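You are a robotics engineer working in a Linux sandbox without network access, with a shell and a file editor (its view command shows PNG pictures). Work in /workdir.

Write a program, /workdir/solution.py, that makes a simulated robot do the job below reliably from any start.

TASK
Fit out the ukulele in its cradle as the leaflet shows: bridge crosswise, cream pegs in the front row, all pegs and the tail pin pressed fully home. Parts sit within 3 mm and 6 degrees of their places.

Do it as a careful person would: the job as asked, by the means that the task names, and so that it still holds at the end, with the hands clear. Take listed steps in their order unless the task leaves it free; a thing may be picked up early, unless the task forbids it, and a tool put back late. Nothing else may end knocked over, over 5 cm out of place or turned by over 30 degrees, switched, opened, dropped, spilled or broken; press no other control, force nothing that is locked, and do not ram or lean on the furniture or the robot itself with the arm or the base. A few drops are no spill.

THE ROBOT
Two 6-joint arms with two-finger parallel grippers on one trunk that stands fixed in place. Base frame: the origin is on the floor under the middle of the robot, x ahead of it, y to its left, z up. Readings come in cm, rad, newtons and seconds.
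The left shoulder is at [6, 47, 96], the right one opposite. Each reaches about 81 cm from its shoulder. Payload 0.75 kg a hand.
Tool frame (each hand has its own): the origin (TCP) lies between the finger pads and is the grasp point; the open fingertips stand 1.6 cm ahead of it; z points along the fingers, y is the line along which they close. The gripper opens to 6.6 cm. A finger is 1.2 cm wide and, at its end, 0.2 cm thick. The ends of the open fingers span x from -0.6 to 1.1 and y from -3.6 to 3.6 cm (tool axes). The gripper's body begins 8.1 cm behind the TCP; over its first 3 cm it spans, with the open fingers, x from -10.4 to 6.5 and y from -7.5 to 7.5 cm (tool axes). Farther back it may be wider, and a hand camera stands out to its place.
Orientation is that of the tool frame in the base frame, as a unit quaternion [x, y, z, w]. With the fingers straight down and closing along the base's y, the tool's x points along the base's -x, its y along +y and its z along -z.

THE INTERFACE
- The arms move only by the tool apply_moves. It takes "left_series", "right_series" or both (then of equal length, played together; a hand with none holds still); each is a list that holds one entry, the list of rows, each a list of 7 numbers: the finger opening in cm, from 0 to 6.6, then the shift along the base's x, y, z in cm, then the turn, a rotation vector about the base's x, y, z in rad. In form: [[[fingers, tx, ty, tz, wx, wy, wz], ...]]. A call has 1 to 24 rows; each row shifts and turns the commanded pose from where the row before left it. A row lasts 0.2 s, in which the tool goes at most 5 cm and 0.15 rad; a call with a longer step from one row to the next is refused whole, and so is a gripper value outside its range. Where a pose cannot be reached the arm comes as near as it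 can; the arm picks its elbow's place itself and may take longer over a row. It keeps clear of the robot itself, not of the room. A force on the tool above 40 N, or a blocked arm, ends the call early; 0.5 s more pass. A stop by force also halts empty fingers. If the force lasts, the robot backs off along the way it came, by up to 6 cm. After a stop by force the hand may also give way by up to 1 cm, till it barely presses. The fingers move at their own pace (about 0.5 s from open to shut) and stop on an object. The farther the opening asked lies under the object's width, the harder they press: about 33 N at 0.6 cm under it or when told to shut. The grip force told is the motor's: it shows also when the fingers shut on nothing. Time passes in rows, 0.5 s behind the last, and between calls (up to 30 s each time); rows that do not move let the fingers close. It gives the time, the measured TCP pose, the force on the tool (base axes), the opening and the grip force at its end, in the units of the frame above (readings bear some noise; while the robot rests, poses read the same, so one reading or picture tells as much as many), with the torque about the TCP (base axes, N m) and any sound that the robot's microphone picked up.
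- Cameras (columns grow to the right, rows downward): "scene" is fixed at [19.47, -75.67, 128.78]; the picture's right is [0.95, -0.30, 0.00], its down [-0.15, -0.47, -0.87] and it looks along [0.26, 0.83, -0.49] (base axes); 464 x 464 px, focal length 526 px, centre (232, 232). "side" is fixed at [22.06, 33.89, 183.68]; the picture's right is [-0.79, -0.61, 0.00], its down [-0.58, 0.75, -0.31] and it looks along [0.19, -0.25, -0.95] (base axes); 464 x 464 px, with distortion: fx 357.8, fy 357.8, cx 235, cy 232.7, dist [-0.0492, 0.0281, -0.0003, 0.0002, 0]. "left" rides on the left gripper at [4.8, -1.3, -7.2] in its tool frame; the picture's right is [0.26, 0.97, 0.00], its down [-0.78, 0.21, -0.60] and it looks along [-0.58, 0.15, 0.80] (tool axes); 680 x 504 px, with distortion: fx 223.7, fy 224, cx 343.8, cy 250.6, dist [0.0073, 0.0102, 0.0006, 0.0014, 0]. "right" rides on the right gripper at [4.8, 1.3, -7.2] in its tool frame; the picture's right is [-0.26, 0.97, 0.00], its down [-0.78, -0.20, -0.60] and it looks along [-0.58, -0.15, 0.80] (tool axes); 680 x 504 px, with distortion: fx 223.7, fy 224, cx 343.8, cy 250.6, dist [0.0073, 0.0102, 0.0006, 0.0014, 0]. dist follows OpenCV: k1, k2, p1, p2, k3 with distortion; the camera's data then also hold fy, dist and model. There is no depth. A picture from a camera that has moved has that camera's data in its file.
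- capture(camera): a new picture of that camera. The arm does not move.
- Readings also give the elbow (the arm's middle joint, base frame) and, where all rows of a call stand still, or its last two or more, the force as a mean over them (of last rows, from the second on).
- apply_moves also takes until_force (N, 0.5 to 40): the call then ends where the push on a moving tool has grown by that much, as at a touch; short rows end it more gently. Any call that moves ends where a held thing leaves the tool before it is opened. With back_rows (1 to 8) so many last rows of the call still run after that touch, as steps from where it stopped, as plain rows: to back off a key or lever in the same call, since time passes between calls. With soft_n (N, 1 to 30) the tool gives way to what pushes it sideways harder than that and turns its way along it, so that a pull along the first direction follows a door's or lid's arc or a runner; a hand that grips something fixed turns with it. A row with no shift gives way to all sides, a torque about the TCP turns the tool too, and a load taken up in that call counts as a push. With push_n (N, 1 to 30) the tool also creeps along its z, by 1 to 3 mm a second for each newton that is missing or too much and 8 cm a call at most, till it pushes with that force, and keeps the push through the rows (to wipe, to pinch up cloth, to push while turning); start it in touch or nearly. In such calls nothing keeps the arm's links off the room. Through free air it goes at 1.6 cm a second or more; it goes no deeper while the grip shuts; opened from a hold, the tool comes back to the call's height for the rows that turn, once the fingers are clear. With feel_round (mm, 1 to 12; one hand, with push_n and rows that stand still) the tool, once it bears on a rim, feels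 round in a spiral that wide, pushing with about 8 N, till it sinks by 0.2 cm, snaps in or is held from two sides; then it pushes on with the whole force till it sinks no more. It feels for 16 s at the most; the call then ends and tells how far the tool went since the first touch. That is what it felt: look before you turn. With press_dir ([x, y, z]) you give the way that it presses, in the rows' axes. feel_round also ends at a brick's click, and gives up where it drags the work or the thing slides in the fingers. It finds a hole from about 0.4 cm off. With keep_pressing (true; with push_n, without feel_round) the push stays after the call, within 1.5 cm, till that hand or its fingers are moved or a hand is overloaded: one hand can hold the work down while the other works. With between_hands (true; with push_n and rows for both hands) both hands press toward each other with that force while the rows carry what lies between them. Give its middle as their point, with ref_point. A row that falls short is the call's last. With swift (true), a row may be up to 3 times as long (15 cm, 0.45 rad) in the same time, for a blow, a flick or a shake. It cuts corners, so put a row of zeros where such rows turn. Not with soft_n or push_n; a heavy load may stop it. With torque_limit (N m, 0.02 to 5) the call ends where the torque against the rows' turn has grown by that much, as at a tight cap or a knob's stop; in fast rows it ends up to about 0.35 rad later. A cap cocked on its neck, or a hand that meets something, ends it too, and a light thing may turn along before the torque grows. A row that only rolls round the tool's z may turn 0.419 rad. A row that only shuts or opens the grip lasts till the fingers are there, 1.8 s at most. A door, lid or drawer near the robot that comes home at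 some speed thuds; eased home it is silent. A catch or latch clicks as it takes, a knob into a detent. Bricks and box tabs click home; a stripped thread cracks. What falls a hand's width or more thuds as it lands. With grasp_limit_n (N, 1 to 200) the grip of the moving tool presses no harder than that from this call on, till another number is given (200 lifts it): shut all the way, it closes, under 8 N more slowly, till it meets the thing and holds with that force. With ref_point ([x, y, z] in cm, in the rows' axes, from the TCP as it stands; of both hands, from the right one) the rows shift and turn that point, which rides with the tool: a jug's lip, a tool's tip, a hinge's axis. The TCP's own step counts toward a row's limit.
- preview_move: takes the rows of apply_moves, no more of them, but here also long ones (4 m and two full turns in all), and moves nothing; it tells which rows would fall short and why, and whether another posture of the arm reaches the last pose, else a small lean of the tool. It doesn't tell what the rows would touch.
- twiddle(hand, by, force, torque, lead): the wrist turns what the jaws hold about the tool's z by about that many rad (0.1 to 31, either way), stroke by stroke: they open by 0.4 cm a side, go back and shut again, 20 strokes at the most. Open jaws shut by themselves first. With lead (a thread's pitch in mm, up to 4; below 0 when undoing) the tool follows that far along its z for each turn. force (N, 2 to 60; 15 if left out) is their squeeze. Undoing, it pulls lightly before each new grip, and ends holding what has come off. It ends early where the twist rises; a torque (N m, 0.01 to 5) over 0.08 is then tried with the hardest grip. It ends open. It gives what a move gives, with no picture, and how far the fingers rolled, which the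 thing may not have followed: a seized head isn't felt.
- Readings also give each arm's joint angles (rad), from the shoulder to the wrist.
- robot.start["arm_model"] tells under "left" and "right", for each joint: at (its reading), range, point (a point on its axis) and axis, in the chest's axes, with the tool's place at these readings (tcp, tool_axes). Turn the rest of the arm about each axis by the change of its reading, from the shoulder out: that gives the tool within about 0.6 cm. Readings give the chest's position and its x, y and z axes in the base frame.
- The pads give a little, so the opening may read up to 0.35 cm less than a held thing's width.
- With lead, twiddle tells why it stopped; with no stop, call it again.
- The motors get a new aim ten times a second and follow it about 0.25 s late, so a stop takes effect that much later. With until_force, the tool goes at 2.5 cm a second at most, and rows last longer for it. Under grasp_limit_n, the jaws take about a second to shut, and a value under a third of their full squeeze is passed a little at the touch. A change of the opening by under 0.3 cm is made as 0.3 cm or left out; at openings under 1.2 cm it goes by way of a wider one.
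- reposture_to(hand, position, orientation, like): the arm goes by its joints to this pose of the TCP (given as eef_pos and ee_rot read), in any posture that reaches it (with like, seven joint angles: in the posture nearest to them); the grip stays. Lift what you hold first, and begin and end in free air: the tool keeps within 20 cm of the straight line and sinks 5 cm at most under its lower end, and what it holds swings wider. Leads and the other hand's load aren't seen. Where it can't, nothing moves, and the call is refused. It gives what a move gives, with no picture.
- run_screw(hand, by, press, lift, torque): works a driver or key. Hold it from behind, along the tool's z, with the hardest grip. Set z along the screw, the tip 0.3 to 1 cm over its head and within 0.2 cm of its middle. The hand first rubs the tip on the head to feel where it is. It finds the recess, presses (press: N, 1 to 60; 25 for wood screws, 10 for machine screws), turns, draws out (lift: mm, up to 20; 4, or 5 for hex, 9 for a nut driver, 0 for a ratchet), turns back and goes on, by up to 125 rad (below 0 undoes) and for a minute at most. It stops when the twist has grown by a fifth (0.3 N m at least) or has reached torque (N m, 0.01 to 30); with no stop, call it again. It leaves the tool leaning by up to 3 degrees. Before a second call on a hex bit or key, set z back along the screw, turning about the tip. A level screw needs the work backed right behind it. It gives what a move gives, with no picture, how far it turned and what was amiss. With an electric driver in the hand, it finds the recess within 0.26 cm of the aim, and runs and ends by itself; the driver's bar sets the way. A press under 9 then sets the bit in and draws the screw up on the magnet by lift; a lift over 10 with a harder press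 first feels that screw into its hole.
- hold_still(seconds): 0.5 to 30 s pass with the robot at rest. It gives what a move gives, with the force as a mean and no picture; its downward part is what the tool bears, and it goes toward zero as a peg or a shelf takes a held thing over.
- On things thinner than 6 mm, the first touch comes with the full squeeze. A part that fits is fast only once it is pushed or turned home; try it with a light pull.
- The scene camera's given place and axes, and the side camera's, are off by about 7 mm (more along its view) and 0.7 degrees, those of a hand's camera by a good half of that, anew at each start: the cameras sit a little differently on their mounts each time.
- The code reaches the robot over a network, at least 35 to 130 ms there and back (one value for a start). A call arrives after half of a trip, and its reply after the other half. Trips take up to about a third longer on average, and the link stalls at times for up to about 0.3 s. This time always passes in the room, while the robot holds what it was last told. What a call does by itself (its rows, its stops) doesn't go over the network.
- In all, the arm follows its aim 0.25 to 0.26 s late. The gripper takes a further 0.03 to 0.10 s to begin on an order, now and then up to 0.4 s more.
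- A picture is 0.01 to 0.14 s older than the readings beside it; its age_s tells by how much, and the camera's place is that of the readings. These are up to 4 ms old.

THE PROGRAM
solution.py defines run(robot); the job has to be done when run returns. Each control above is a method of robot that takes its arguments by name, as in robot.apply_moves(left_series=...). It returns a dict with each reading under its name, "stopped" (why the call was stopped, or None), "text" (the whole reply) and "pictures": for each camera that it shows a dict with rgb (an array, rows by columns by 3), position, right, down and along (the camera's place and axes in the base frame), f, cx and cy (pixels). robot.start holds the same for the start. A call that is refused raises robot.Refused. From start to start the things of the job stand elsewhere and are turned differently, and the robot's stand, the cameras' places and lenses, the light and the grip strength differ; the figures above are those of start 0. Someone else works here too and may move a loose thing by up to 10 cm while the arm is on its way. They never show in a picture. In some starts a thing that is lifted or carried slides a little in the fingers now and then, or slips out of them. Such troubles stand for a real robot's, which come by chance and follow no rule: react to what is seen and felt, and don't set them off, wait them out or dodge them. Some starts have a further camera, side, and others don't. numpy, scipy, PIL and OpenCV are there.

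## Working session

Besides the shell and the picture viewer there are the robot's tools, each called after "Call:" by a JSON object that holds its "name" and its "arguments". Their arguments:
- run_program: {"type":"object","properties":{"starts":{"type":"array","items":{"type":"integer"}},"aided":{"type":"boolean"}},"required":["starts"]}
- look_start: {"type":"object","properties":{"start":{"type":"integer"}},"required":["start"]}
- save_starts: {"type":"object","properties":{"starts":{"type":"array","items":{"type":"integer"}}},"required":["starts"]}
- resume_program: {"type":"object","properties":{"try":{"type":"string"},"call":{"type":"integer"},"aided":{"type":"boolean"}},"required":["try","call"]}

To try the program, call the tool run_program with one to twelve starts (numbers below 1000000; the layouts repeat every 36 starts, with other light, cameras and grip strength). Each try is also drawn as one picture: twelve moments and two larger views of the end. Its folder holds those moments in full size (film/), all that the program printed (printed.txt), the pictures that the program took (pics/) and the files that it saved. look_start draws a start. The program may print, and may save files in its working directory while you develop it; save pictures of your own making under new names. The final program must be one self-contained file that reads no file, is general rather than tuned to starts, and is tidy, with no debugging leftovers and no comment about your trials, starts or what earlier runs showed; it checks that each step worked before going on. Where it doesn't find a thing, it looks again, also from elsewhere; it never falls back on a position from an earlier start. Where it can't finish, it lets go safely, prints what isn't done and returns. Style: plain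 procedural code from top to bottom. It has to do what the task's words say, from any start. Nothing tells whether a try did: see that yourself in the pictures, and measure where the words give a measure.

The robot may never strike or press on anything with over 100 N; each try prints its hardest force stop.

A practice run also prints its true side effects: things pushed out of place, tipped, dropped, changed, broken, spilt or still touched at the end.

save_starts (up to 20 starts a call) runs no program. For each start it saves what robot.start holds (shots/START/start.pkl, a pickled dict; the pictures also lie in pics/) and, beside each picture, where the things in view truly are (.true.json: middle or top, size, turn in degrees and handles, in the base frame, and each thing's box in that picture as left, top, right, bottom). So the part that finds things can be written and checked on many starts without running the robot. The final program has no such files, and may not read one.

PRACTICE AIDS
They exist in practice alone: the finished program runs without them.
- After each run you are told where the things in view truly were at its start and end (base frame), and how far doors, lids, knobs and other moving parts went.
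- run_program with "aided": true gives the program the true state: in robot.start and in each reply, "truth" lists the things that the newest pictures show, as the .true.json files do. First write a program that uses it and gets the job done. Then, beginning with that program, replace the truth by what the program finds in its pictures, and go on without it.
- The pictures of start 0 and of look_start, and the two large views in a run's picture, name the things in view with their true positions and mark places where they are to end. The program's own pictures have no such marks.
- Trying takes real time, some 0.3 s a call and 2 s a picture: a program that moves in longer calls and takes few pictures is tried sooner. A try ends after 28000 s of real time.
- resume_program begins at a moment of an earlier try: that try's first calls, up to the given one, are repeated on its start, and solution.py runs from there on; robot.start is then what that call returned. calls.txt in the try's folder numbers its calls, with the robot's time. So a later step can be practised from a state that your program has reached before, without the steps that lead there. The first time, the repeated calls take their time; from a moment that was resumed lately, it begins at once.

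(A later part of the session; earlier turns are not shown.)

View /workdir/v/a.png

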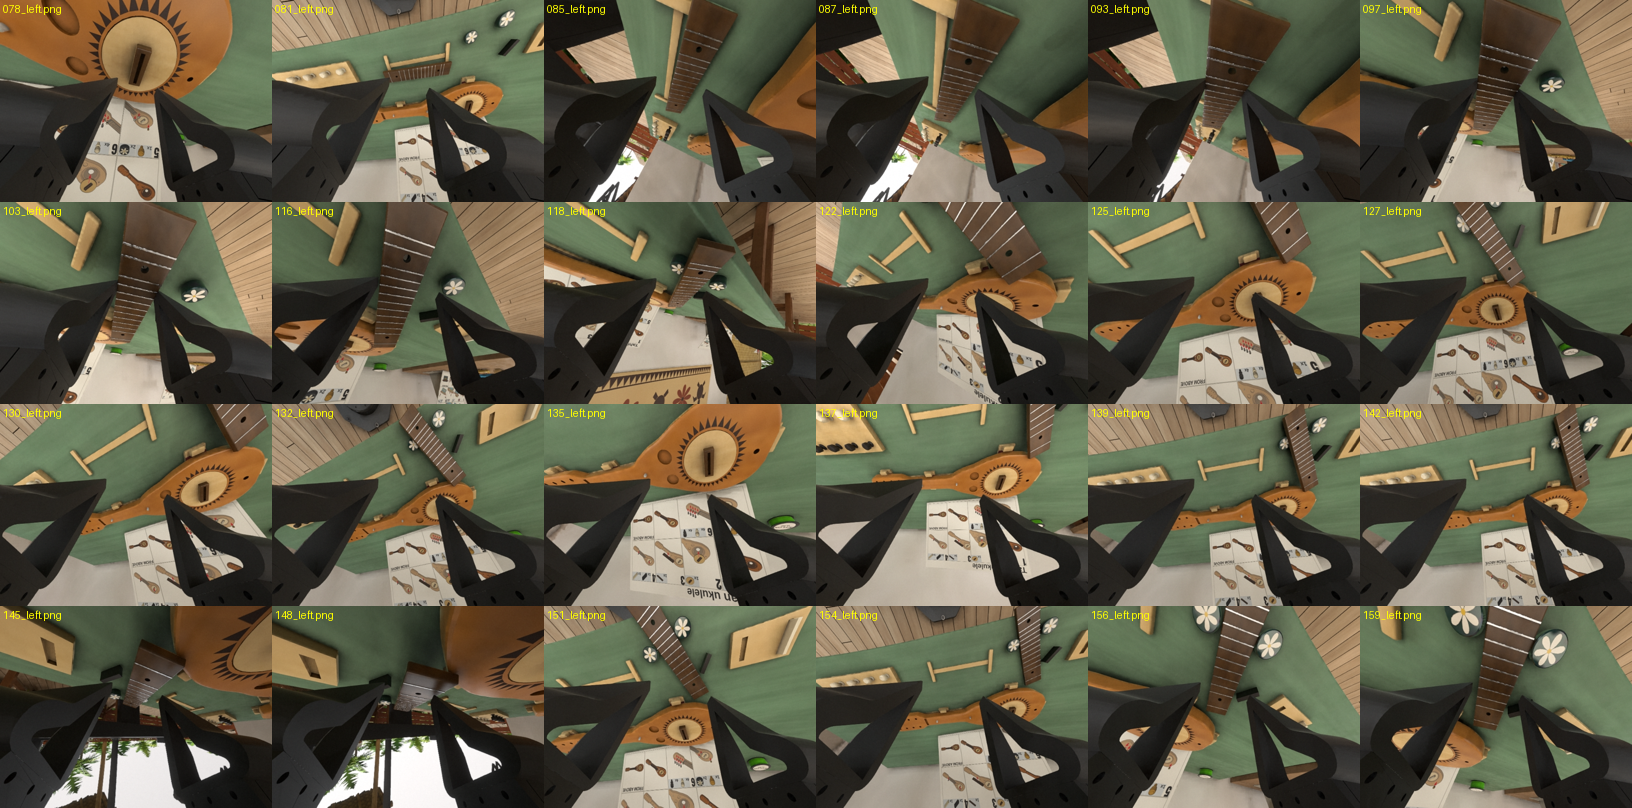

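```bash
cd /workdir && cat src/60_plan.py && cat src/40_scene.py
```

```text
# ---------------------------------------------------------------- choosing hand, grip and way

AWKWARD, HOPELESS = 12.0, 50.0
FINGER_ROOM = 0.5


def gripper_points(opening):
    """Points on the gripper in the tool's frame, and the room that each needs below it."""
    fingers = [(x, side * (opening / 2 + share * (0.18 + 0.44 * back)), 1.6 - back) for back in (0, 0.5, 1.2, 2.2, 3.5, 5, 7)
               for x in np.linspace(-0.165 - 0.36 * back, 0.84 + 0.2 * back, 3 + int(back)) for share in (0, 1) for side in (-1, 1)]
    body = [(x, y, z) for x in np.linspace(-10.4, 6.5, 9) for y in np.linspace(-7.5, 7.5, 8) for z in (-8.1, -15)]
    points = np.array(fingers + body)
    return points, 0.12 * (1.6 - points[:, 2])


def widened(heights, by):
    size = 2 * int(round(by / MAP_STEP)) + 1
    return cv2.dilate(heights, cv2.getStructuringElement(cv2.MORPH_ELLIPSE, (size, size)))


def headroom(heights, tools, points, room):
    """The least gap under the points of each of a stack of tools."""
    placed = np.swapaxes(np.tensordot(tools[:, :3, :3], points.T, 1) + tools[:, :3, 3:], 1, 2)
    return (placed[..., 2] - under(heights, placed) - room).min(1)


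def strain(arm, tools):
    """How awkward each of a stack of tool poses is for the arm."""
    wrist = tools[..., 0, 3] - arm["links"]["hand"] * tools[..., 0, 2]
    total = np.maximum((23 - wrist) / 1.5, 0) ** 2 + HOPELESS * (wrist < 19)
    for q in (joints_for(arm["links"], tools), joints_for(arm["links"], as_read(arm, tools))):
        inside = np.minimum(q - arm["links"]["limits"][:, 0], arm["links"]["limits"][:, 1] - q).min(-1)
        elbow, twist, pitch, roll = q[..., 2], np.abs(q[..., 3]), q[..., 4], np.abs(q[..., 5])
        excess = [(0.95 - elbow) / 0.3, (0.6 - elbow) / 0.08, (0.7 - pitch) / 0.3, (0.3 - pitch) / 0.04,
                  (twist - 0.7) / 0.7, (twist - 1.4) / 0.1, (roll - 1.2) / 1.5, (0.2 - inside) / 0.05]
        total = total + sum(np.maximum(e, 0) ** 2 for e in excess) / 2 + HOPELESS * ((elbow < 0.3) | (pitch < 0.2) | (inside < 0.02))
    return total


def grips_of(part, all_round):
    """Poses of the tool in the part's frame, the width that each pinches, and its drawback."""
    grips = []
    for point, closing, width, drawback in part["pinches"]:
        down = np.eye(3)[0] if closing[2] else -UP
        for y in (closing, -closing):
            for tilt in range(-180, 180, 5) if all_round else range(-60, 61, 5):
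                axes = turn(-y * tilt * DEG) @ np.c_[np.cross(y, down), y, down]
                past = part["past"] * axes[:, 2] * [1, 1, 0]
                grips.append((pose(point + past - axes @ FINGERTIP, axes), width, drawback))
                if part["past"]:
                    grips.append((pose(point - axes @ FINGERTIP, axes), width, drawback + 0.1 + 25 * past @ past))
    return [np.array(column) for column in zip(*grips)]


def twins(part, T):
    return np.array([T @ spin("z", degrees) for degrees in range(0, 360, part["alike"])])


def aliases(part, T):
    """The poses that can't be told from this one: its twins, and for a plain block those of its other way up."""
    overturned = T @ pose(corners_of(part["form"])[:, 2].max() * UP) @ spin("x", 180)
    return np.concatenate([twins(part, way) for way in (T, overturned)[:1 + part["slotted"]]])


def grip_costs(arm, grips, poses, heights, spare):
    """The cost of each grip on a part at each pose, with the fingers that much wider open than the part."""
    tools = poses[:, None] @ grips[0]
    tilt, skewed = np.arcsin(np.clip(-tools[..., 2, 0], -1, 1)) / DEG, np.abs(tools[..., 2, 1])
    excess = [(tilt - 12) / 42, (12 - tilt) / 25, (tilt - 35) / 17, (-27 - tilt) / 3, (skewed - 0.12) / 0.2]
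    costs = sum(np.maximum(e, 0) ** 2 for e in excess) + 4 * HOPELESS * ((tools[..., 2, 2] > -0.45) | (skewed > 0.4))
    rows = costs < 4 * HOPELESS
    costs[rows] += strain(arm, tools[rows]) if rows.any() else 0
    for width in np.unique(grips[1]):
        rows = (costs < HOPELESS) & (grips[1] == width)
        for by, gap in ((0.2, 0.0), (0.6, 0.2)) if rows.any() else ():
            room = headroom(widened(heights, by), tools[rows], *gripper_points(min(width + spare, WIDE_OPEN)))
            costs[rows] += np.minimum((np.maximum(gap - room, 0) / 0.1) ** 2, 2 * HOPELESS if gap == 0 else 1.5)
    return costs


def radial(arm, T):
    """The level direction from the arm's shoulder to a pose."""
    return unit((T[:3, 3] - arm["links"]["shoulder"]) * [1, 1, 0])


def far_side(arm, part, seat):
    """From a seat's middle toward its edge or corner that is farthest from the shoulder, in the seat's axes."""
    way = radial(arm, seat) @ seat[:3, :3]
    return (way if is_round(part) else np.sign(way)) * [1, 1, 0]


def canted(arm, part, seat, cant, points):
    """The part at its seat with its far side dipped by the cant, raised till the lowest of the points is level with the seat."""
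    T = pose(axes=turn(np.cross(UP, far_side(arm, part, seat) * [*cant, 0]) * DEG))
    return seat @ shifted(T, -carry(T, points)[:, 2].min() * UP)


def seatings(arm, part):
    """The ways in which an arm may bring a part into its seat."""
    return [dict(pose=canted(arm, part, seat, cant, corners_of(part["form"])), cant=cant, drawback=1.5 * k)
            for seat in twins(part, place_of(part["host"]) @ part["seat"] @ pose((0.05 if part["slotted"] else 0.25) * UP))
            for k, cant in enumerate(part["cants"])]


def goal_costs(arm, grips, goals, heights):
    poses, batch = np.array([goal["pose"] for goal in goals]), 1 + 10000 // len(grips[0])
    costs = np.vstack([grip_costs(arm, grips, poses[k:k + batch], heights, FINGER_ROOM) for k in range(0, len(poses), batch)])
    return costs + [[goal["drawback"]] for goal in goals]


def plan_transfer(world, part, goals=None):
    """The best hand and grip to take the part to its seat, or to one of the goals. Grips like those tried before cost more."""
    heights, starts, plans = height_map(world, part), aliases(part, place_of(part)), []
    grips = grips_of(part, tumbled(place_of(part)))
    for arm in world["arms"]:
        ends = goals or seatings(arm, part)
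        picks, places = grip_costs(arm, grips, starts, heights, 2 * FINGER_ROOM), goal_costs(arm, grips, ends, heights)
        for tool, setback in part["tried"]:
            picks += setback * np.exp(-((starts[:, None] @ grips[0] - tool) ** 2 @ [1, 1, 1, 0.005]).sum(-1) / 0.15)
        total = picks.min(0) + places.min(0) + grips[2]
        k = total.argmin()
        plans.append(dict(arm=arm, grip=grips[0][k], width=grips[1][k], cost=total[k], start=starts[picks[:, k].argmin()],
                          goal=ends[places[:, k].argmin()]["pose"]))
    return min(plans, key=lambda plan: plan["cost"])


def best_goal(world, part, goals):
    """The goal that suits the grip in which the part is held."""
    grips = inv(part["local"])[None], np.array([part["pinched"]])
    return goals[goal_costs(part["hand"], grips, goals, height_map(world, part)).argmin()]


def reach_for(arms, point):
    """The arm that best puts its fingertips on a point, and the most upright pose in which it does so with ease."""
    tilts, options = np.arange(0, 55, 5), []
    for arm in arms:
        tools = np.array([pointing(arm, *point, tilt, 1) @ pose(-FINGERTIP) for tilt in tilts])
        costs = strain(arm, tools) + (tilts / 25) ** 2
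        options.append((costs.min(), arm, tools[costs.argmin()]))
    return min(options, key=lambda option: option[0])[1:]


def travel(world, arm, goal, load=None):
    """Takes the hand to the goal, as high over the things as it and its load need."""
    regain(world, arm)
    points, room = gripper_points(arm["width"])
    if load is not None:
        corners = carry(load["local"], corners_of(load["form"]))
        points, room = np.r_[points, corners], np.r_[room, np.zeros(len(corners))]
    heights, here, best = widened(height_map(world, load), 1.5), arm["local"], None
    for level in max(here[2, 3], goal[2, 3]) + np.array([0, 2, 4, 7, 11, 16]):
        way = [shifted(T, (level - T[2, 3]) * UP) for T in (here, goal)]
        path = path_through(dict(arm, q=joints_for(arm["links"], as_read(arm, way[0])), local=way[0]), way[1:], 1.5)
        tools = np.array([twisted(tool_at(arm["links"], q), misreading(arm)) for q in path])
        gap = min(headroom(heights, tools, points, room).min(), 1.5)
        if best is None or gap > best[0] + 0.1:
            best = gap, [T for T, end in zip(way, (here, goal)) if level - end[2, 3] > 0.5]
        if gap >= 1.5:
            break
    return move(world, arm, *best[1], goal)


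# ---------------------------------------------------------------- where things are, and how well that is known
# Each thing (the table and the hands too) has a pose on what carries it. One covariance spans them all.

TABLE_HEIGHT = 74.0
# By how much a thing's height (cm) and its turns about x and y (degrees) may differ from those of a way it can lie.
LEVEL, TUMBLED, LEANING = (0.02, 0.2, 0.2), (0.15, 5, 20), (0.5, 16, 16)
MAP_CORNER, MAP_SIZE, MAP_STEP = np.array([15.0, -75.0]), (425, 750), 0.2


def add_thing(world, name, **facts):
    count = len(world["cov"])
    world["cov"] = np.pad(world["cov"], (0, 6))
    world["things"][name] = dict(name=name, slot=slice(count, count + 6), on=None, local=None, **facts)
    return world["things"][name]


def place_of(thing):
    return thing["local"] if thing["on"] is None else place_of(thing["on"]) @ thing["local"]


def known(thing):
    return thing["local"] is not None and (thing["on"] is None or known(thing["on"]))


def carrier_axes(thing):
    return np.kron(np.eye(2), np.eye(3) if thing["on"] is None else place_of(thing["on"])[:3, :3])


def loosen(world, thing, cov):
    axes = carrier_axes(thing)
    world["cov"][thing["slot"], thing["slot"]] += axes.T @ cov @ axes


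def put(world, thing, T, cov, on=None):
    thing.update(on=on, local=T if on is None else inv(place_of(on)) @ T)
    world["cov"][thing["slot"], :] = world["cov"][:, thing["slot"]] = 0
    loosen(world, thing, cov)


def sway(world, thing, point):
    """How a point that rides with the thing is twisted by errors in all the poses."""
    rates = np.zeros((6, len(world["cov"])))
    while thing is not None:
        arm = np.eye(6)
        arm[:3, 3:] = -skew(point - place_of(thing)[:3, 3])
        rates[:, thing["slot"]] = arm @ carrier_axes(thing)
        thing = thing["on"]
    return rates


def around_it(world, *but):
    return [(t["form"], place_of(t)) for t in world["things"].values() if "form" in t and known(t) and not any(t is b for b in but)]


def in_the_way(world, view, thing):
    return around_it(world, thing) + [(view["fingers"], place_of(view["arm"]))]


def doubt_of(world, view, thing):
    point = place_of(thing)[:3, 3]
    rates = sway(world, thing, point) - sway(world, view["arm"], point)
    return rates, rates @ world["cov"] @ rates.T + spread(0.005, 0.02)


def sighting(world, view, thing, slack=0, start=None, tries=3):
    return fit(view, thing["form"], place_of(thing), doubt_of(world, view, thing)[1] + slack, in_the_way(world, view, thing), start, tries)


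def worth(thing, found):
    """The share of a thing's edges that were found, marked down if they are few for its size."""
    return found["share"] * min(found["count"] / max(30, 5 * np.ptp(corners_of(thing["form"]), axis=0).max()), 1)


def locate(world, view, thing, least=0.5, slack=None, start=None, loose=None):
    """Fits a thing where it is expected, or within a slack (its own, or that of what is loose) if it fits much better there,
    and the better the less likely that is. If it is found, corrects its pose, the hand's, and all that hangs on them."""
    if not known(thing):
        return False
    found, loose = sighting(world, view, thing, start=start), loose or thing
    if slack is not None and found["share"] < 0.8:
        moved = sighting(world, view, thing, lever(slack, place_of(thing)[:3, 3] - place_of(loose)[:3, 3]), tries=thing.get("tries", 3))
        odd = max(moved["off"] - 2, 0)
        if merit(moved) > 1.35 * merit(found) and worth(thing, moved) > 0.2 + 0.2 * odd and moved["share"] > least + 0.1 * odd:
            loosen(world, loose, slack)
            found = moved
    if found["share"] < least - 0.1 * (found["count"] > 150) or found["count"] < 12:
        return False
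    rates, cov = doubt_of(world, view, thing)
    seen = inv(view["pose"]) @ found["pose"]
    gain = world["cov"] @ rates.T @ np.linalg.inv(cov)
    world["cov"] -= gain @ (cov - found["cov"]) @ gain.T
    for _ in range(3):
        step = gain @ twist_to(place_of(thing), view["pose"] @ seen)
        for other in filter(known, world["things"].values()):
            other["local"] = twisted(other["local"], step[other["slot"]])
        view["pose"] = place_of(view["arm"]) @ view["arm"]["mount"]
    return True


def cells(points):
    return np.clip(np.round((points[..., :2] - MAP_CORNER) / MAP_STEP).astype(int), 0, np.array(MAP_SIZE) - 1)


def cell_points(stride=1):
    return np.stack(np.meshgrid(*(np.arange(0, n, stride) for n in MAP_SIZE), indexing="ij"), -1) * MAP_STEP + MAP_CORNER


def height_map(world, *but):
    """The height of the table and of what stands on it, seen from above."""
    heights, points = np.full(MAP_SIZE, place_of(world["things"]["table"])[2, 3], np.float32), cell_points()
    placed, ukulele = around_it(world, *but), world["things"]["ukulele"]
    for form, T in placed + ([(fixtures_shape(), place_of(ukulele))] if known(ukulele) else []):
        for piece in form["solids"]:
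            corners = cells(carry(T, piece["points"]))
            (x0, y0), (x1, y1) = corners.min(0), corners.max(0) + 1
            normals = piece["planes"][:, :3] @ T[:3, :3].T
            normals[np.abs(normals[:, 2]) < 1e-6, 2] = 1e-6
            z = -(points[x0:x1, y0:y1] @ normals[:, :2].T + piece["planes"][:, 3] - normals @ T[:3, 3]) / normals[:, 2]
            top, bottom = z[..., normals[:, 2] > 0].min(-1), z[..., normals[:, 2] < 0].max(-1)
            heights[x0:x1, y0:y1] = np.maximum(heights[x0:x1, y0:y1], np.where(top > bottom, top, 0))
    return heights


def under(grid, points):
    where = cells(points)
    return grid[where[..., 0], where[..., 1]]


def corners_of(form):
    return np.vstack([piece["points"] for piece in form["solids"]])


def lying(thing, degrees):
    """The thing turned about x and set down, with the middle of its first piece over the origin."""
    T = spin("x", degrees)
    middle = carry(T, thing["form"]["solids"][0]["middle"])
    return shifted(T, [-middle[0], -middle[1], thing.get("raised", 0) - carry(T, corners_of(thing["form"]))[:, 2].min()])


def probes_of(form, T):
    """Points on top of a shape with their paints, and points just outside it at its foot and at its top."""
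    corners, dice = carry(T, corners_of(form)), np.random.default_rng(0)
    gap = 0.5 + 0.03 * np.ptp(corners[:, :2], axis=0).max()
    points = dice.uniform(corners[:, :2].min(0) - gap, corners[:, :2].max(0) + gap, (900, 2))
    above = pose([0, 0, 500], about(0, np.pi))
    depth, paints = cast(np.c_[points * [1, -1] / 500, np.ones(len(points))], pieces_of(dict(pose=above), [(form, T)]))
    on = np.isfinite(depth)
    away = np.linalg.norm(points[:, None] - points[on], axis=-1).min(1)
    ring = points[(away > 0.6 * gap) & (away < 1.2 * gap)][:40]
    rows = np.concatenate([np.flatnonzero(on & (paints == paint))[:40] for paint in np.unique(paints[on])])
    return np.c_[points, 500 - depth][rows], paints[rows], [at_height(ring, z) for z in (corners[:, 2].min(), corners[:, 2].max())]


def ground_in(view, others):
    """Where the picture shows the table, or other things that are known to stand there."""
    covered = np.zeros(view["rgb"].shape[:2], np.float32)
    for piece, T in pieces_of(view, others):
        points = carry(T, piece["points"])
        if points[:, 2].min() > 0.5:
            cv2.fillConvexPoly(covered, cv2.convexHull(to_pixels(view, flatten(points)).clip(-2000, 2000).astype(np.int32)), 0.7)
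    return np.maximum(paint_map(view, PAINT["table"]), covered)


def promise(view, ground, probes, R, places):
    """How well the picture has the probes' paints, and the ground round them, at each of the places."""
    inner, paints, outer = probes
    inside = project(view, places[:, None] + carry(R, inner))
    painted = sum(lookup(paint_map(view, p), inside[:, paints == p], cv2.BORDER_CONSTANT).sum(1) for p in set(paints)) / len(paints)
    ringed = np.maximum(*(lookup(ground, project(view, places[:, None] + carry(R, ring))) for ring in outer)).mean(1)
    return painted + ringed - (ringed < 0.25) - lookup(paint_map(view, PAINT["table"]), inside).mean(1)


def peaks(scores, yaws, period, places, step):
    """The best few poses by a table of scores, yaws by places. Each one marks down its neighbours, so that no region takes them all."""
    scores, found = np.where(scores > 0.8, scores, -np.inf), []
    while len(found) < 6 and scores.max() > -np.inf:
        j, k = np.unravel_index(scores.argmax(), scores.shape)
        found.append(shifted(spin("z", yaws[j]), places[k]))
        away, turned = np.linalg.norm(places - places[k], axis=1), np.abs((yaws - yaws[j] + period / 2) % period - period / 2)
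        scores = np.where(np.outer(turned <= 40, away <= step), -np.inf, scores - 0.2 * (away < 6))
    return found


def guesses(world, view, thing, heights, ground):
    """Poses at which the picture has the thing's paints and the ground round them, the likeliest few for each way it can lie.
    Where it may lie tumbled, it may as well stand upright."""
    others, best, upright = in_the_way(world, view, thing), [], []
    first = thing["form"]["solids"][0]
    size = np.ptp(corners_of(thing["form"])[:, :2], axis=0).max()
    spots = cell_points(2 + int(size / 12)).reshape(-1, 2)
    spots = np.c_[spots, under(heights, spots)]
    spots = spots[spots[:, 2] < heights.min() + (7 if "hand" in thing else 1)]
    bare = paint_map(view, PAINT["table"])
    for tip, period in thing["lies"][:None if world["begun"] else 1]:
        base, paint = lying(thing, tip), thing["form"]["solids"][-1 if tip else 0]["paint"]
        shows = cv2.dilate(paint_map(view, paint, 1.5), np.ones((9, 9))) * (1 - bare) > 0.3
        middles = spots + carry(base, first["middle"])
        pixels, ahead = project(view, middles), carry(inv(view["pose"]), middles)
        sight = np.minimum(45 + size, 3 * (view["pose"][2, 3] - middles[:, 2]))
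        rows = np.flatnonzero(in_frame(view, pixels, 20) & (ahead[:, 2] > 3) & (np.linalg.norm(ahead, axis=1) < sight))
        rows = rows[shows[tuple(pixels[rows].round().astype(int).T[::-1])]]
        depth, cover = cast(ahead[rows] / ahead[rows, 2:], pieces_of(view, others))
        rows = rows[depth > ahead[rows, 2] + np.where(cover == paint, 5, 0)][:30000]
        if not len(rows):
            continue
        clear = lookup(ground, project(view, spots[rows, None] + at_height(circle(min(size / 2 + 1, 8), n=12), 0))).mean(1)
        places = spots[np.random.default_rng(0).permutation(rows[clear >= min(0.5, clear.max() - 0.2)])[:1200]]
        yaws, probes = np.arange(-period / 2, period / 2, np.clip(300 / size, 5, 20)), probes_of(thing["form"], base)
        scores = np.array([promise(view, ground, probes, spin("z", yaw), places) for yaw in yaws])
        for T in peaks(scores, yaws, period, places, 1 + size / 25):
            best.append(T @ base)
            upright += [T @ lying(thing, 0)] * (tip == 90)
    return best + upright


def standing_out(view, form, T, ground):
    """By how much more the picture has a shape's paints just inside its outline than outside it. That is marked down
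    if the ground shows on one side of it only, as along the table's edge, and is naught if the fingers hide much of it."""
    s, whole = (edge_samples(view, [(shape(form["solids"]), T)], others) for others in ([(view["fingers"], place_of(view["arm"]))], ()))
    if len(s["pixels"]) <= 0.6 * len(whole["pixels"]):
        return 0.0
    sides = np.array([s["pixels"] + gap * s["outward"] for gap in (-2, 5)])
    inside, outside = sum(lookup(paint_map(view, p), sides[:, s["inside"] == p]).sum(1) for p in set(s["inside"]))
    groundless = np.maximum(1 - lookup(ground, np.array([s["pixels"] + gap * s["outward"] for gap in (6, 12)])).max(0) / 0.7, 0)
    return (inside - outside - 1.5 * np.linalg.norm(groundless @ s["outward"])) / len(s["pixels"])


def slant_of(thing, T):
    return thing.get("slant", TUMBLED if 45 < lean(T) < 135 and is_round(thing) else LEVEL)


def search(world, view, thing, least=0.65):
    """Looks for a thing anywhere in the picture: resting flat or in its seat, or, if that fits much worse, leaning or on its head."""
    table, best = world["things"]["table"], None
    heights = height_map(world, thing, *(part for part in world["parts"] if np.ptp(corners_of(part["form"])) < 6))
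    size, others = np.ptp(corners_of(thing["form"])), in_the_way(world, view, thing)
    rough, ground = 0.4 + size / 40, ground_in(view, others)
    tried = [T for T in guesses(world, view, thing, heights, ground)
             if all(np.linalg.norm(T[:2, 3] - place[:2]) > 3 + size / 2 for place in thing.get("not at", ()))]
    if "hand" in thing and known(thing["host"]):
        tried += list(twins(thing, place_of(thing["host"]) @ thing["seat"])[:4])
    for leaning in (False, True)[:1 + ("hand" in thing)]:
        for T in tried if least < 0.9 else ():
            slant = LEANING if leaning else slant_of(thing, T)
            camera = sway(world, table, T[:3, 3]) - sway(world, view["arm"], T[:3, 3])
            cov = spread([rough, rough, slant[0]], [*slant[1:], 10], about(2, heading(T) * DEG)) + camera @ world["cov"] @ camera.T
            found = fit(view, thing["form"], T, cov, others, tries=1)
            if 0.35 < found["share"] < 0.75:
                found = fit(view, thing["form"], T, cov, others)
            middle = carry(found["pose"], thing["form"]["solids"][0]["middle"])
            score = worth(thing, found) - 0.25 * (lean(T) > 135) - max(0.5 - standing_out(view, thing["form"], found["pose"], ground), 0)
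            if score > least and under(heights, middle) < max(middle[2], under(heights, T[:3, 3]) + 0.1):
                best, least = (T, found["pose"], slant), score
        least += 0.12
    if best is None:
        return False
    T, seen, slant = best
    rest_at(world, thing, twisted(T, twist_to(T, seen) * [1, 1, 0, 0, 0, 1]), slant, 5, 30)
    return locate(world, view, thing, start=seen)


def rest_at(world, thing, T, slant, shift, degrees):
    """Enters a thing that rests at about that pose, give or take a slant, and a shift and a turn along its support."""
    cov = spread([shift, shift, slant[0]], [*slant[1:], degrees], about(2, heading(T) * DEG))
    put(world, thing, T, cov, world["things"]["table"])


def edges_due(view, thing, others):
    return len(edge_samples(view, [(thing["form"], place_of(thing))], others, 2.5)["pixels"])


def in_plain_view(world, view, thing):
    shown, whole = (edges_due(view, thing, others) for others in (in_the_way(world, view, thing), ()))
    return shown > max(30, 0.6 * whole) and in_frame(view, project(view, place_of(thing)[:3, 3]), 25)


def vacated(view, thing):
    """Whether the picture shows the bare table where the thing should be."""
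    middles = carry(place_of(thing), [piece["middle"] for piece in thing["form"]["solids"]])
    return lookup(paint_map(view, PAINT["table"], 1.5), project(view, middles)[None]).mean() > 0.5


def review(world, view, thing):
    """Checks a thing's place against the picture, and searches the picture for it if it is unknown or not where it was."""
    there = worth(thing, sighting(world, view, thing)) if known(thing) else 0
    if there < 0.7 and (not known(thing) or in_plain_view(world, view, thing)):
        if search(world, view, thing, max(0.65, there + 0.12)):
            return True
        if there < 0.5 and known(thing) and vacated(view, thing):
            thing["local"] = None
    return locate(world, view, thing)
```

```bash
cd /workdir && cat dev/hooks.py | head -150; cat sm.py; ls runs | sed 's/_.*//' | sort | uniq -c | tail -15
```

```text
import pickle, time, traceback
LOG, MOVES, CLOCK, BUDGET = [], [], [0.0], dict(looks=450, wall=3600)
_look, _fit, _run = look, fit, run
OUT = open("log.txt", "w")
def fmt(a):
    return " ".join(str(np.round(x, 2).tolist() if isinstance(x, np.ndarray) else round(float(x), 2) if isinstance(x, (float, np.floating)) else x) for x in a)
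def say(*a):
    OUT.write("%d " % (len(LOG) - 1) + fmt(a) + "\n"); OUT.flush()
def snapshot(world):
    return {n: place_of(t) for n, t in world["things"].items() if known(t)}
def close_log(world):
    if LOG and "after" not in LOG[-1]:
        LOG[-1]["after"] = snapshot(world); LOG[-1]["cam"] = LOG[-1].pop("view")["pose"]
        pickle.dump(LOG[-1], open("look%03d.pkl" % (len(LOG) - 1), "wb")); LOG[-1] = dict(after=0)
class Spy:
    def __init__(s, robot): s.robot, s.start, s.Refused, s.calls = robot, robot.start, robot.Refused, 0
    def __getattr__(s, name):
        def call(**k):
            r = getattr(s.robot, name)(**k); s.last = r; s.calls += 1; CLOCK[0] = r.get("time", CLOCK[0])
            extra = {k: v for k, v in r.items() if not k.startswith(("left_", "right_", "chest")) and k not in ("text", "pictures", "time", "truth", "taken", "stops so far") and "allow a turn" not in k and v is not None}
            if extra: say("call", s.calls, name, str(extra)[:300])
            return r
        return call
def look(world, arm):
    close_log(world)
    if len(LOG) > BUDGET["looks"] or time.time() - T0 > BUDGET["wall"]: raise RuntimeError("budget")
    LOG.append(dict(fits=[], hand=arm["name"], width=arm["width"], before=snapshot(world), call=world["robot"].calls))
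    view = _look(world, arm); r = world["robot"].last
    pic = dict(r["pictures"][arm["name"]]); pic["rgb"] = cv2.imencode(".png", pic["rgb"])[1]
    LOG[-1].update(picture=pic, view=view, q=arm["q"], truth=r.get("truth"))
    return view
def fit(view, form, T, cov, others=(), start=None, tries=3):
    f = _fit(view, form, T, cov, others, start, tries)
    if LOG and "fits" in LOG[-1]:
        kind = [k for k, v in KINDS.items() if v["form"] is form]
        LOG[-1]["fits"].append((kind[0] if kind else "fingers", T, cov, f))
    return f
_send, SENDS = send, []
def send(world, arm, aims, **o):
    close_log(world)
    r = _send(world, arm, aims, **o); SENDS.append((len(LOG), arm["name"], arm["aim"], arm["q"], len(aims))); arm["force"] = np.array(world["robot"].last[arm["name"] + "_contact_force"])
    return r
def shares():
    return " ".join("%s %.2f/%d" % (k[:3], f["share"], f["count"]) for k, _, _, f in LOG[-1].get("fits", [])[-3:])
_follow = follow
def follow(world, arm, path, free=True, newtons=0):
    rec = dict(hand=arm["name"], q0=arm["q"], aim0=arm["aim"], path=np.array(path), lags=arm["lags"].copy(), free=free, newtons=newtons, look=len(LOG), astray=arm["astray"])
    r = _follow(world, arm, path, free, newtons)
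    MOVES.append(dict(rec, q=arm["q"], aim=arm["aim"], ran=r, force=arm["force"], links=arm["links"]))
    return r
def where(part):
    if not known(part) or not known(part["host"]): return ["?"]
    S = seat_of(part, part["depth"]); d = twist_to(S, place_of(part)); o = radial(part["hand"], S); B = np.array([o, np.cross(UP, o), UP])
    if part["kind"] in ("nut", "saddle"): B = np.array([np.sign(S[0, 0]) * S[:3, 0], np.sign(S[1, 1]) * S[:3, 1], UP])
    return ["%+.2f %+.2f" % tuple((B @ d[:3])[:2]), "h %+.2f %+.2f" % (over_rim(part).min(), over_rim(part).max()), "r %+.1f %+.1f %+.1f" % tuple(B @ d[3:] / DEG)]
def traced(name, tell):
    inner = globals()[name]
    def outer(world, *a, **k):
        c = world["robot"].calls; r = inner(world, *a, **k); say(name, *tell(r, world["robot"].calls - c, *a)); return r
    globals()[name] = outer
traced("see_held", lambda r, n, p: [*where(p), "F", p["hand"]["force"].round(0).astype(int), "w", p["hand"]["width"], (inv(p["hand"]["local"]) @ place_of(p))[:3, 3], shares()])
traced("see_standing", lambda r, n, a, p: [r, place_of(p)[:3, 3] if known(p) else None, shares()])
traced("line_up", lambda r, n, p, *a: [n, *where(p)])
traced("sink", lambda r, n, p, by, *a: [by, *where(p), p["hand"]["force"].round(0).astype(int)])
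traced("inspect", lambda r, n, v, p: [p["name"], r, "proud", proud(p), *where(p), shares()])
traced("enter", lambda r, n, p, c: ["-----", p["name"], r, n])
traced("push_in", lambda r, n, p: [n, *where(p)])
traced("press", lambda r, n, p, f: [f])
traced("pick", lambda r, n, p, pl: [p["name"], r, pl["arm"]["name"], "cost", pl["cost"], "w", pl["width"], "tilt", np.arcsin(-(pl["goal"] @ pl["grip"])[2, 0]) / DEG, "relay" in pl])
traced("set_down", lambda r, n, p, g: [r, g[0]["pose"][:3, 3], place_of(p)[:3, 3] if known(p) else None, lean(place_of(p)) if known(p) else None, shares()])
traced("find", lambda r, n, p, *a: [p["name"], r, *([place_of(p)[:3, 3], lean(place_of(p))] if r else [])])
traced("survey", lambda r, n, *a: [n])
traced("fit_part", lambda r, n, p: ["=====", p["name"], r, n, "calls; now", WORLD[0]["robot"].calls, "t", CLOCK[0], "cpu", time.process_time(), "wall", time.time() - T0])
WORLD, T0, _set_up = [], time.time(), set_up
def set_up(robot):
    WORLD.append(_set_up(Spy(robot))); return WORLD[0]
def run(robot):
    try: _run(robot)
    except Exception: print(traceback.format_exc()[-500:] if "budget" not in traceback.format_exc() else "budget")
    close_log(WORLD[0]); pickle.dump(MOVES, open("moves.pkl", "wb")); pickle.dump(SENDS, open("sends.pkl", "wb"))
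    print(len(LOG), "looks", WORLD[0]["robot"].calls, "calls", round(CLOCK[0]), "s; wall", round(time.time() - T0))
import sys,glob,re
for d in sorted(glob.glob('runs/%03d_start*'%int(sys.argv[1]))):
    out=[];n=dict(t=0,p=0,f=0,r=0,k=0,s=0); ev=[]; first=0
    for l in open(d+'/log.txt'):
        w=l.split()
        if w[1]=='line_up': n['t']+=1
        elif w[1]=='press': n['p']+=1
        elif w[1]=='find': n['f']+=1
        elif w[1]=='set_down': n['r']+=1
        elif w[1]=='pick': n['k']+=1
        elif w[1]=='call':
            if 'stopped' in l: n['s']+=1
            ev+=re.findall('thud|pop|slip|left the',l)[:1]
        elif w[1]=='fit_part':
            m=re.search(r'===== (.*) (True|False)',l); nm=m[1][:3]+(m[1][-1] if m[1][-1].isdigit() else '')
            odd=''.join(f'{k}{v}' for k,v in n.items() if v>(1 if k in 'tk' else 0))
            if odd or ev or m[2]=='False': out.append(f"{nm}@{first}{'' if m[2]=='True' else ' FAIL'} {odd} {','.join(ev)}".strip())
            n=dict.fromkeys(n,0); ev=[]; first=int(w[0])+1
    print(d[5:],'; '.join(out), ('| open @%d '%first+''.join(f'{k}{v}' for k,v in n.items() if v)) if any(n.values()) else '')
     12 039
     12 040
      1 041
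      2 042
      2 043
     12 044
      8 045
     12 046
      1 047
      1 048
      2 049
      1 050
      8 051
     12 052
     12 053
```

```bash
cd /workdir && python3 - <<'E'
import glob,re
for d in sorted(glob.glob('runs/0[2-5]*_start*')):
    try: L=open(d+'/log.txt').read().splitlines()
    except: continue
    cur=None
    for l in L:
        w=l.split()
        if len(w)<3: continue
        if w[1]=='pick': cur=w[2]; pk=l
        if w[1]=='set_down' and cur in('fretboard','soundboard'):
            print(d[5:],pk[:90],'|',l[:150])
E
```

```text
021_start13 21 pick fretboard True right cost 10.29 w 4.2 tilt 39.34 False | 60 set_down False [59.45, 1.46, 77.9] [59.46, 1.61, 78.72] 1.27 fre 0.57/57 fre 0.23/81 fre 0.37/123
021_start13 68 pick fretboard True left cost 6.71 w 4.2 tilt 39.18 False | 93 set_down True [55.63, 0.91, 76.45] [55.25, 1.01, 76.13] 15.07 uku 0.97/358 fre 0.81/423 fre 0.81/423
021_start16 16 pick fretboard True left cost 8.12 w 4.2 tilt 39.25 False | 41 set_down True [43.14, 5.9, 74.78] [42.94, 6.15, 75.0] 2.55 uku 0.94/134 fre 0.77/409 fre 0.77/409
022_start32 18 pick fretboard True left cost 7.59 w 4.2 tilt 34.3 False | 37 set_down True [45.01, 6.55, 74.82] [44.83, 6.64, 74.96] 0.64 uku 0.74/307 fre 0.82/490 fre 0.82/490
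022_start36 18 pick fretboard True left cost 11.31 w 4.2 tilt 20.0 True | 21 set_down True [44.0, 24.0, 74.41] [44.04, 23.9, 75.19] 6.36 uku 0.82/122 fre 0.90/703 fre 0.90/703
027_start72 17 pick fretboard True left cost 10.77 w 4.2 tilt 20.0 True | 20 set_down True [44.0, 24.0, 74.39] [44.15, 23.87, 75.16] 6.23 uku 0.87/134 fre 0.77/620 fre 0.77/620
031_start104 16 pick fretboard True left cost 7.78 w 4.2 tilt 34.39 False | 38 set_down True [44.91, 6.47, 74.87] [44.68, 6.73, 74.86] 0.58 uku 0.73/365 fre 0.75/346 fre 0.75/346
036_start203 18 pick fretboard True left cost 7.82 w 4.2 tilt 34.37 False | 31 set_down True [43.22, 6.02, 74.8] [43.29, 6.18, 74.58] 0.43 uku 0.62/265 fre 0.80/350 fre 0.80/350
037_start216 17 pick fretboard True left cost 13.59 w 4.2 tilt 20.0 True | 20 set_down True [46.02, 24.02, 74.38] [46.17, 23.64, 75.39] 6.56 uku 0.61/108 fre 0.92/1136 fre 0.92/1136
043_start285 17 pick soundboard True left cost 5.31 w 1.8 tilt 38.17 False | 44 set_down True [73.15, 48.5, 74.08] [73.02, 48.58, 74.05] 0.16 uku 0.00/0 sou 0.91/337 sou 0.91/337
043_start285 47 pick soundboard True left cost 4.93 w 1.8 tilt 38.17 False | 74 set_down True [73.02, 48.58, 74.05] [72.75, 48.63, 74.0] 1.02 uku 0.00/0 sou 0.85/334 sou 0.85/334
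043_start285 77 pick soundboard True left cost 5.13 w 1.8 tilt 38.17 False | 104 set_down True [72.76, 48.64, 74.0] [72.75, 48.87, 74.29] 0.9 uku 0.00/0 sou 0.82/329 sou 0.82/329
043_start285 107 pick soundboard True left cost 6.13 w 1.8 tilt 38.17 False | 134 set_down True [72.74, 48.88, 74.29] [72.7, 48.9, 74.25] 1.2 uku 0.00/0 sou 0.92/366 sou 0.92/366
044_start288 17 pick fretboard True left cost 13.15 w 4.2 tilt 20.0 True | 20 set_down True [46.02, 24.02, 74.39] [46.3, 23.67, 76.11] 9.5 uku 0.66/172 fre 0.93/1151 fre 0.93/1151
045_start288 17 pick fretboard True left cost 10.71 w 4.2 tilt 15.0 True | 20 set_down True [46.0, 23.97, 74.38] [46.36, 23.69, 76.31] 11.28 uku 0.71/132 fre 0.91/1165 fre 0.91/1165
```

```bash
cd /workdir && ls -t *.py | head -30; grep -l plan_relay *.py | head; cat src/50_arm.py
```

```text
final_053.py
solution.py
t100.py
t99.py
t98.py
t97.py
t96.py
t95.py
t94.py
t93.py
e12.py
t88.py
e11.py
t92.py
t91.py
t90.py
t89.py
t87.py
t86.py
t85.py
t84.py
t83.py
t82.py
t81.py
t80.py
t79.py
t78.py
t77.py
t76.py
t75.py
e1.py
e10.py
e11.py
e4.py
e8.py
final_053.py
solution.py
t70.py
# ---------------------------------------------------------------- the arms
# A joint rests short of its aim by its sag and friction. That lag is learnt for either way of moving and added to the aim.

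LAGS = np.array([[0, -1.1, -0.5, 0, 0, 0], [0.11, 1.05, 0.45, 0.15, 0.25, 0.14]]).T * DEG
LAG_DOUBT = np.array([[0.1, 0.4, 0.4, 0.15, 0.2, 0.15], [0.05, 0.25, 0.15, 0.08, 0.1, 0.08]]).T * DEG
LAG_SCATTER = np.array([0.1, 0.16, 0.19, 0.14, 0.18, 0.16]) * DEG
LAG_DRIFT = np.array([0.01, 0.05, 0.06, 0.04, 0.06, 0.05]) * DEG
STIFFNESS = np.array([100, 265, 300, 40, 75, 15]) * 100.0
WIDE_OPEN = 6.6
LEAST_BEND = 0.4
SHOULDER, PITCH = 1, 4
FINE_JOINTS = [0, SHOULDER, PITCH, 5]


def camera_pose(picture):
    u, _, v = np.linalg.svd(np.array([picture["right"], picture["down"], picture["along"]]).T)
    return pose(picture["position"], u @ v)


def add_arm(world, hand):
    start = world["robot"].start
    links, q = links_of(start, hand), np.array(start[hand + "_joint angles"])[TURNING]
    mount = inv(tool_at(links, q)) @ camera_pose(start["pictures"][hand])
    arm = add_thing(world, hand, links=links, q=q, aim=q, lags=LAGS.copy(), lag_cov=LAG_DOUBT[..., None] ** 2 * np.eye(2),
                    opening=WIDE_OPEN, width=start[hand + "_width"], mount=mount, told_mount=mount, looked_from=q, astray=True)
    put(world, arm, tool_at(links, q), spread(0.5, 3))
    return arm


def misreading(arm):
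    return twist_to(tool_at(arm["links"], arm["q"]), arm["local"])


def as_read(arm, T):
    """What the arm reads when its tool is truly at T (one pose or a stack)."""
    error, T = misreading(arm), np.array(T)
    T[..., :3, 3] -= error[:3]
    T[..., :3, :3] = turn(-error[3:]) @ T[..., :3, :3]
    return T


def note_joints(arm, q):
    arm.update(local=twisted(tool_at(arm["links"], q), misreading(arm)), q=q)


def note(world, reply):
    """Takes in a reply. The tool's place is read more finely than the joints, and so refines them."""
    for arm in world["arms"]:
        q = np.array(reply[arm["name"] + "_joint angles"])[TURNING]
        T, points, axes = skeleton(arm["links"], q)
        note_joints(arm, q + np.linalg.pinv(np.cross(axes, T[:3, 3] - points).T, 0.1) @ (reply[arm["name"] + "_eef_pos"] - T[:3, 3]))
        arm["width"] = reply[arm["name"] + "_width"]
    world["heard"] += str(reply.get("heard"))


def lag_terms(arm, q, way):
    """What sag and friction count for in the lags of joints that have moved that way. The shoulder's grow with the reach."""
    reach = np.linalg.norm((tool_at(arm["links"], q)[:3, 3] - arm["links"]["shoulder"])[:2])
    return np.c_[np.ones(6), way] * np.array([1, reach / 50, 1, 1, 1, 1])[:, None]


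def learn_lags(arm, way):
    terms = lag_terms(arm, arm["q"], way)
    for j in np.flatnonzero(way):
        cov, miss = arm["lag_cov"][j], arm["aim"][j] - arm["q"][j] - terms[j] @ arm["lags"][j]
        gain = cov @ terms[j] / max(terms[j] @ cov @ terms[j] + LAG_SCATTER[j] ** 2, abs(miss) * LAG_SCATTER[j] / 2)
        arm["lags"][j] += gain * miss
        cov -= np.outer(gain, terms[j] @ cov)


def send(world, arm, aims, **options):
    """Plays joint aims, a row each. True if they all ran."""
    rows = []
    for aim in aims:
        step = twist_to(tool_at(arm["links"], arm["aim"]), tool_at(arm["links"], aim))
        count = int(max(np.linalg.norm(step[:3]) / 4.8, np.linalg.norm(step[3:]) / 0.14)) + 1
        rows += [[float(arm["opening"]), *(step / count).tolist()]] * count
        arm["aim"] = aim
    for first in range(0, len(rows), 24):
        reply = world["robot"].apply_moves(**{arm["name"] + "_series": [rows[first:first + 24]]}, **options)
        note(world, reply)
        if reply["stopped"] or any("out of reach" in key for key in reply):
            for other in world["arms"]:
                other.update(aim=other["q"] + (lag_terms(other, other["q"], [0, -0.7, -0.7, 0, 0, 0]) * other["lags"]).sum(1), astray=True)
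            return False
    return True


def bearing_down(arm, newtons):
    """How far the aim has to lie beyond the joints for the fingertips to press straight down with that force."""
    T, points, axes = skeleton(arm["links"], arm["q"])
    return np.cross(axes, carry(T, FINGERTIP) - points) @ (-newtons * UP) / STIFFNESS


def follow(world, arm, path, free=True, newtons=0):
    """Takes the joints along a path, ending with that push, for which the shoulder is never aimed upward.
    In free air the lags are learnt from where the joints come to rest."""
    last, stroke, aims = arm["q"], np.zeros(6), []
    for k, q in enumerate(path):
        step = (q - last) * (np.abs(q - last) > 0.05 * DEG)
        last, stroke = last + step, step + stroke * (step * stroke >= 0)
        way = np.sign(stroke)
        if newtons:
            way[SHOULDER] = max(way[SHOULDER], 0)
        lag = (lag_terms(arm, q, way) * arm["lags"]).sum(1)
        aims += [] if aims else [arm["q"] + lag]
        aims.append(q + lag + bearing_down(arm, newtons * (k + 1) / len(path)))
    arm["lag_cov"][:, 0, 0] += LAG_DRIFT ** 2 * np.linalg.norm(np.abs(np.diff([arm["q"], *path], axis=0)).sum(0)) / DEG
    ran = send(world, arm, aims + aims[-1:])
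    if ran and free and not arm["astray"]:
        learn_lags(arm, np.sign(stroke) * (np.abs(stroke) > 0.3 * DEG))
    return ran


def relax(world, arm):
    """Takes the push off whatever the hand bears on."""
    if not arm["astray"]:
        follow(world, arm, [arm["q"]], free=False)


def path_through(arm, goals, pace):
    """Joint angles along straight lines through true poses of the tool, eased at each of them."""
    links, path = arm["links"], [arm["q"]]
    for goal in goals:
        a, b = path[-1], joints_for(links, as_read(arm, goal))
        A, B = tool_at(links, a), tool_at(links, b)
        count = 1 + int(np.ceil(1.5 * max(np.linalg.norm(B[:3, 3] - A[:3, 3]) / pace, np.abs(b - a).max() / 0.12)))
        for share in np.arange(1, count + 1) / count:
            share = share * share * (3 - 2 * share)
            path.append(joints_for(links, pose(A[:3, 3] + share * (B[:3, 3] - A[:3, 3]), tool_at(links, a + share * (b - a))[:3, :3])))
    return [within_reach(links, q, LEAST_BEND) for q in path[1:]]


def move(world, arm, *goals, pace=3.5, free=True, newtons=0):
    return follow(world, arm, path_through(arm, goals, pace), free, newtons)


def steer(world, arm, goal, within, tries=4):
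    """Moves till the readings have the tool at the goal, within so much (in all, or along each axis)."""
    for _ in range(tries):
        if not move(world, arm, goal, pace=1.0) or np.linalg.norm((arm["local"] - goal)[:3, 3] / within) < 1:
            break


def regain(world, arm):
    """After a stop the commanded pose is unknown: sets it anew, in free air."""
    for _ in range(3):
        if not arm["astray"]:
            return
        aim = within_reach(arm["links"], joints_for(arm["links"], shifted(tool_at(arm["links"], arm["q"]), 1.5 * UP)), 0.6)
        T = tool_at(arm["links"], aim)
        try:
            note(world, world["robot"].reposture_to(hand=arm["name"], position=T[:3, 3].tolist(), like=np.insert(aim, 2, 0).tolist(),
                                                    orientation=Rotation.from_matrix(T[:3, :3]).as_quat().tolist()))
            arm.update(aim=aim, astray=False)
        except world["robot"].Refused:
            send(world, arm, [aim + [0, -0.15, 0.2, 0, 0, 0]])


def fingers_to(world, arm, opening):
    arm["opening"] = float(np.clip(opening, 0, WIDE_OPEN))
    return send(world, arm, [arm["aim"]] * 3)


def look(world, arm):
    """A picture of the hand's camera, by which the hand is placed against the ukulele if that shows."""
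    picture = world["robot"].capture(camera=arm["name"])["pictures"][arm["name"]]
    note_joints(arm, joints_for(arm["links"], camera_pose(picture) @ inv(arm["told_mount"])))
    gone = twist_to(tool_at(arm["links"], arm["looked_from"]), tool_at(arm["links"], arm["q"]))
    far = np.linalg.norm(gone[:3]) + 8 * np.linalg.norm(gone[3:])
    loosen(world, arm, spread(min(0.05 + 0.025 * far, 0.5), min(0.15 + 0.07 * far, 1.5)))
    arm["looked_from"] = arm["q"]
    view = dict(read_picture(picture), arm=arm, pose=arm["local"] @ arm["mount"], fingers=fingers_shape(arm["width"]))
    if arm["mount"] is arm["told_mount"]:
        find_mount(world, view)
    arm["placed"] = place_hand(world, view)
    return view


def place_hand(world, view):
    """Corrects the hand's pose by the ukulele. If much of that should show and does not fit, the hand may be far off."""
    arm, ukulele = view["arm"], world["things"]["ukulele"]
    if locate(world, view, ukulele, 0.55, spread(0.7, 2.5), loose=arm):
        return True
    due = known(ukulele) and edges_due(view, ukulele, in_the_way(world, view, ukulele)) > 300
    return due and locate(world, view, ukulele, 0.75, spread(3, 7), loose=arm)


def find_mount(world, view):
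    """Places the camera on its hand by the fingers in its picture."""
    arm = view["arm"]
    found = fit(dict(view, pose=arm["told_mount"]), view["fingers"], np.eye(4), lever(spread(0.35, 0.4), -arm["told_mount"][:3, 3]))
    if found["share"] > 0.7:
        arm["mount"] = inv(found["pose"]) @ arm["told_mount"]
        view["pose"] = arm["local"] @ arm["mount"]
        loosen(world, arm, spread(0.4, 0.4))


def pointing(arm, x, y, z, tilt, swing=0.5):
    """The tool at a place, leaning by that many degrees: straight ahead (swing 0), or away from its shoulder (swing 1)."""
    bearing = np.arctan2(*(np.array([x, y]) - arm["links"]["shoulder"][:2])[::-1])
    return pose([x, y, z], about(2, swing * bearing) @ about(1, (180 - tilt) * DEG))
```

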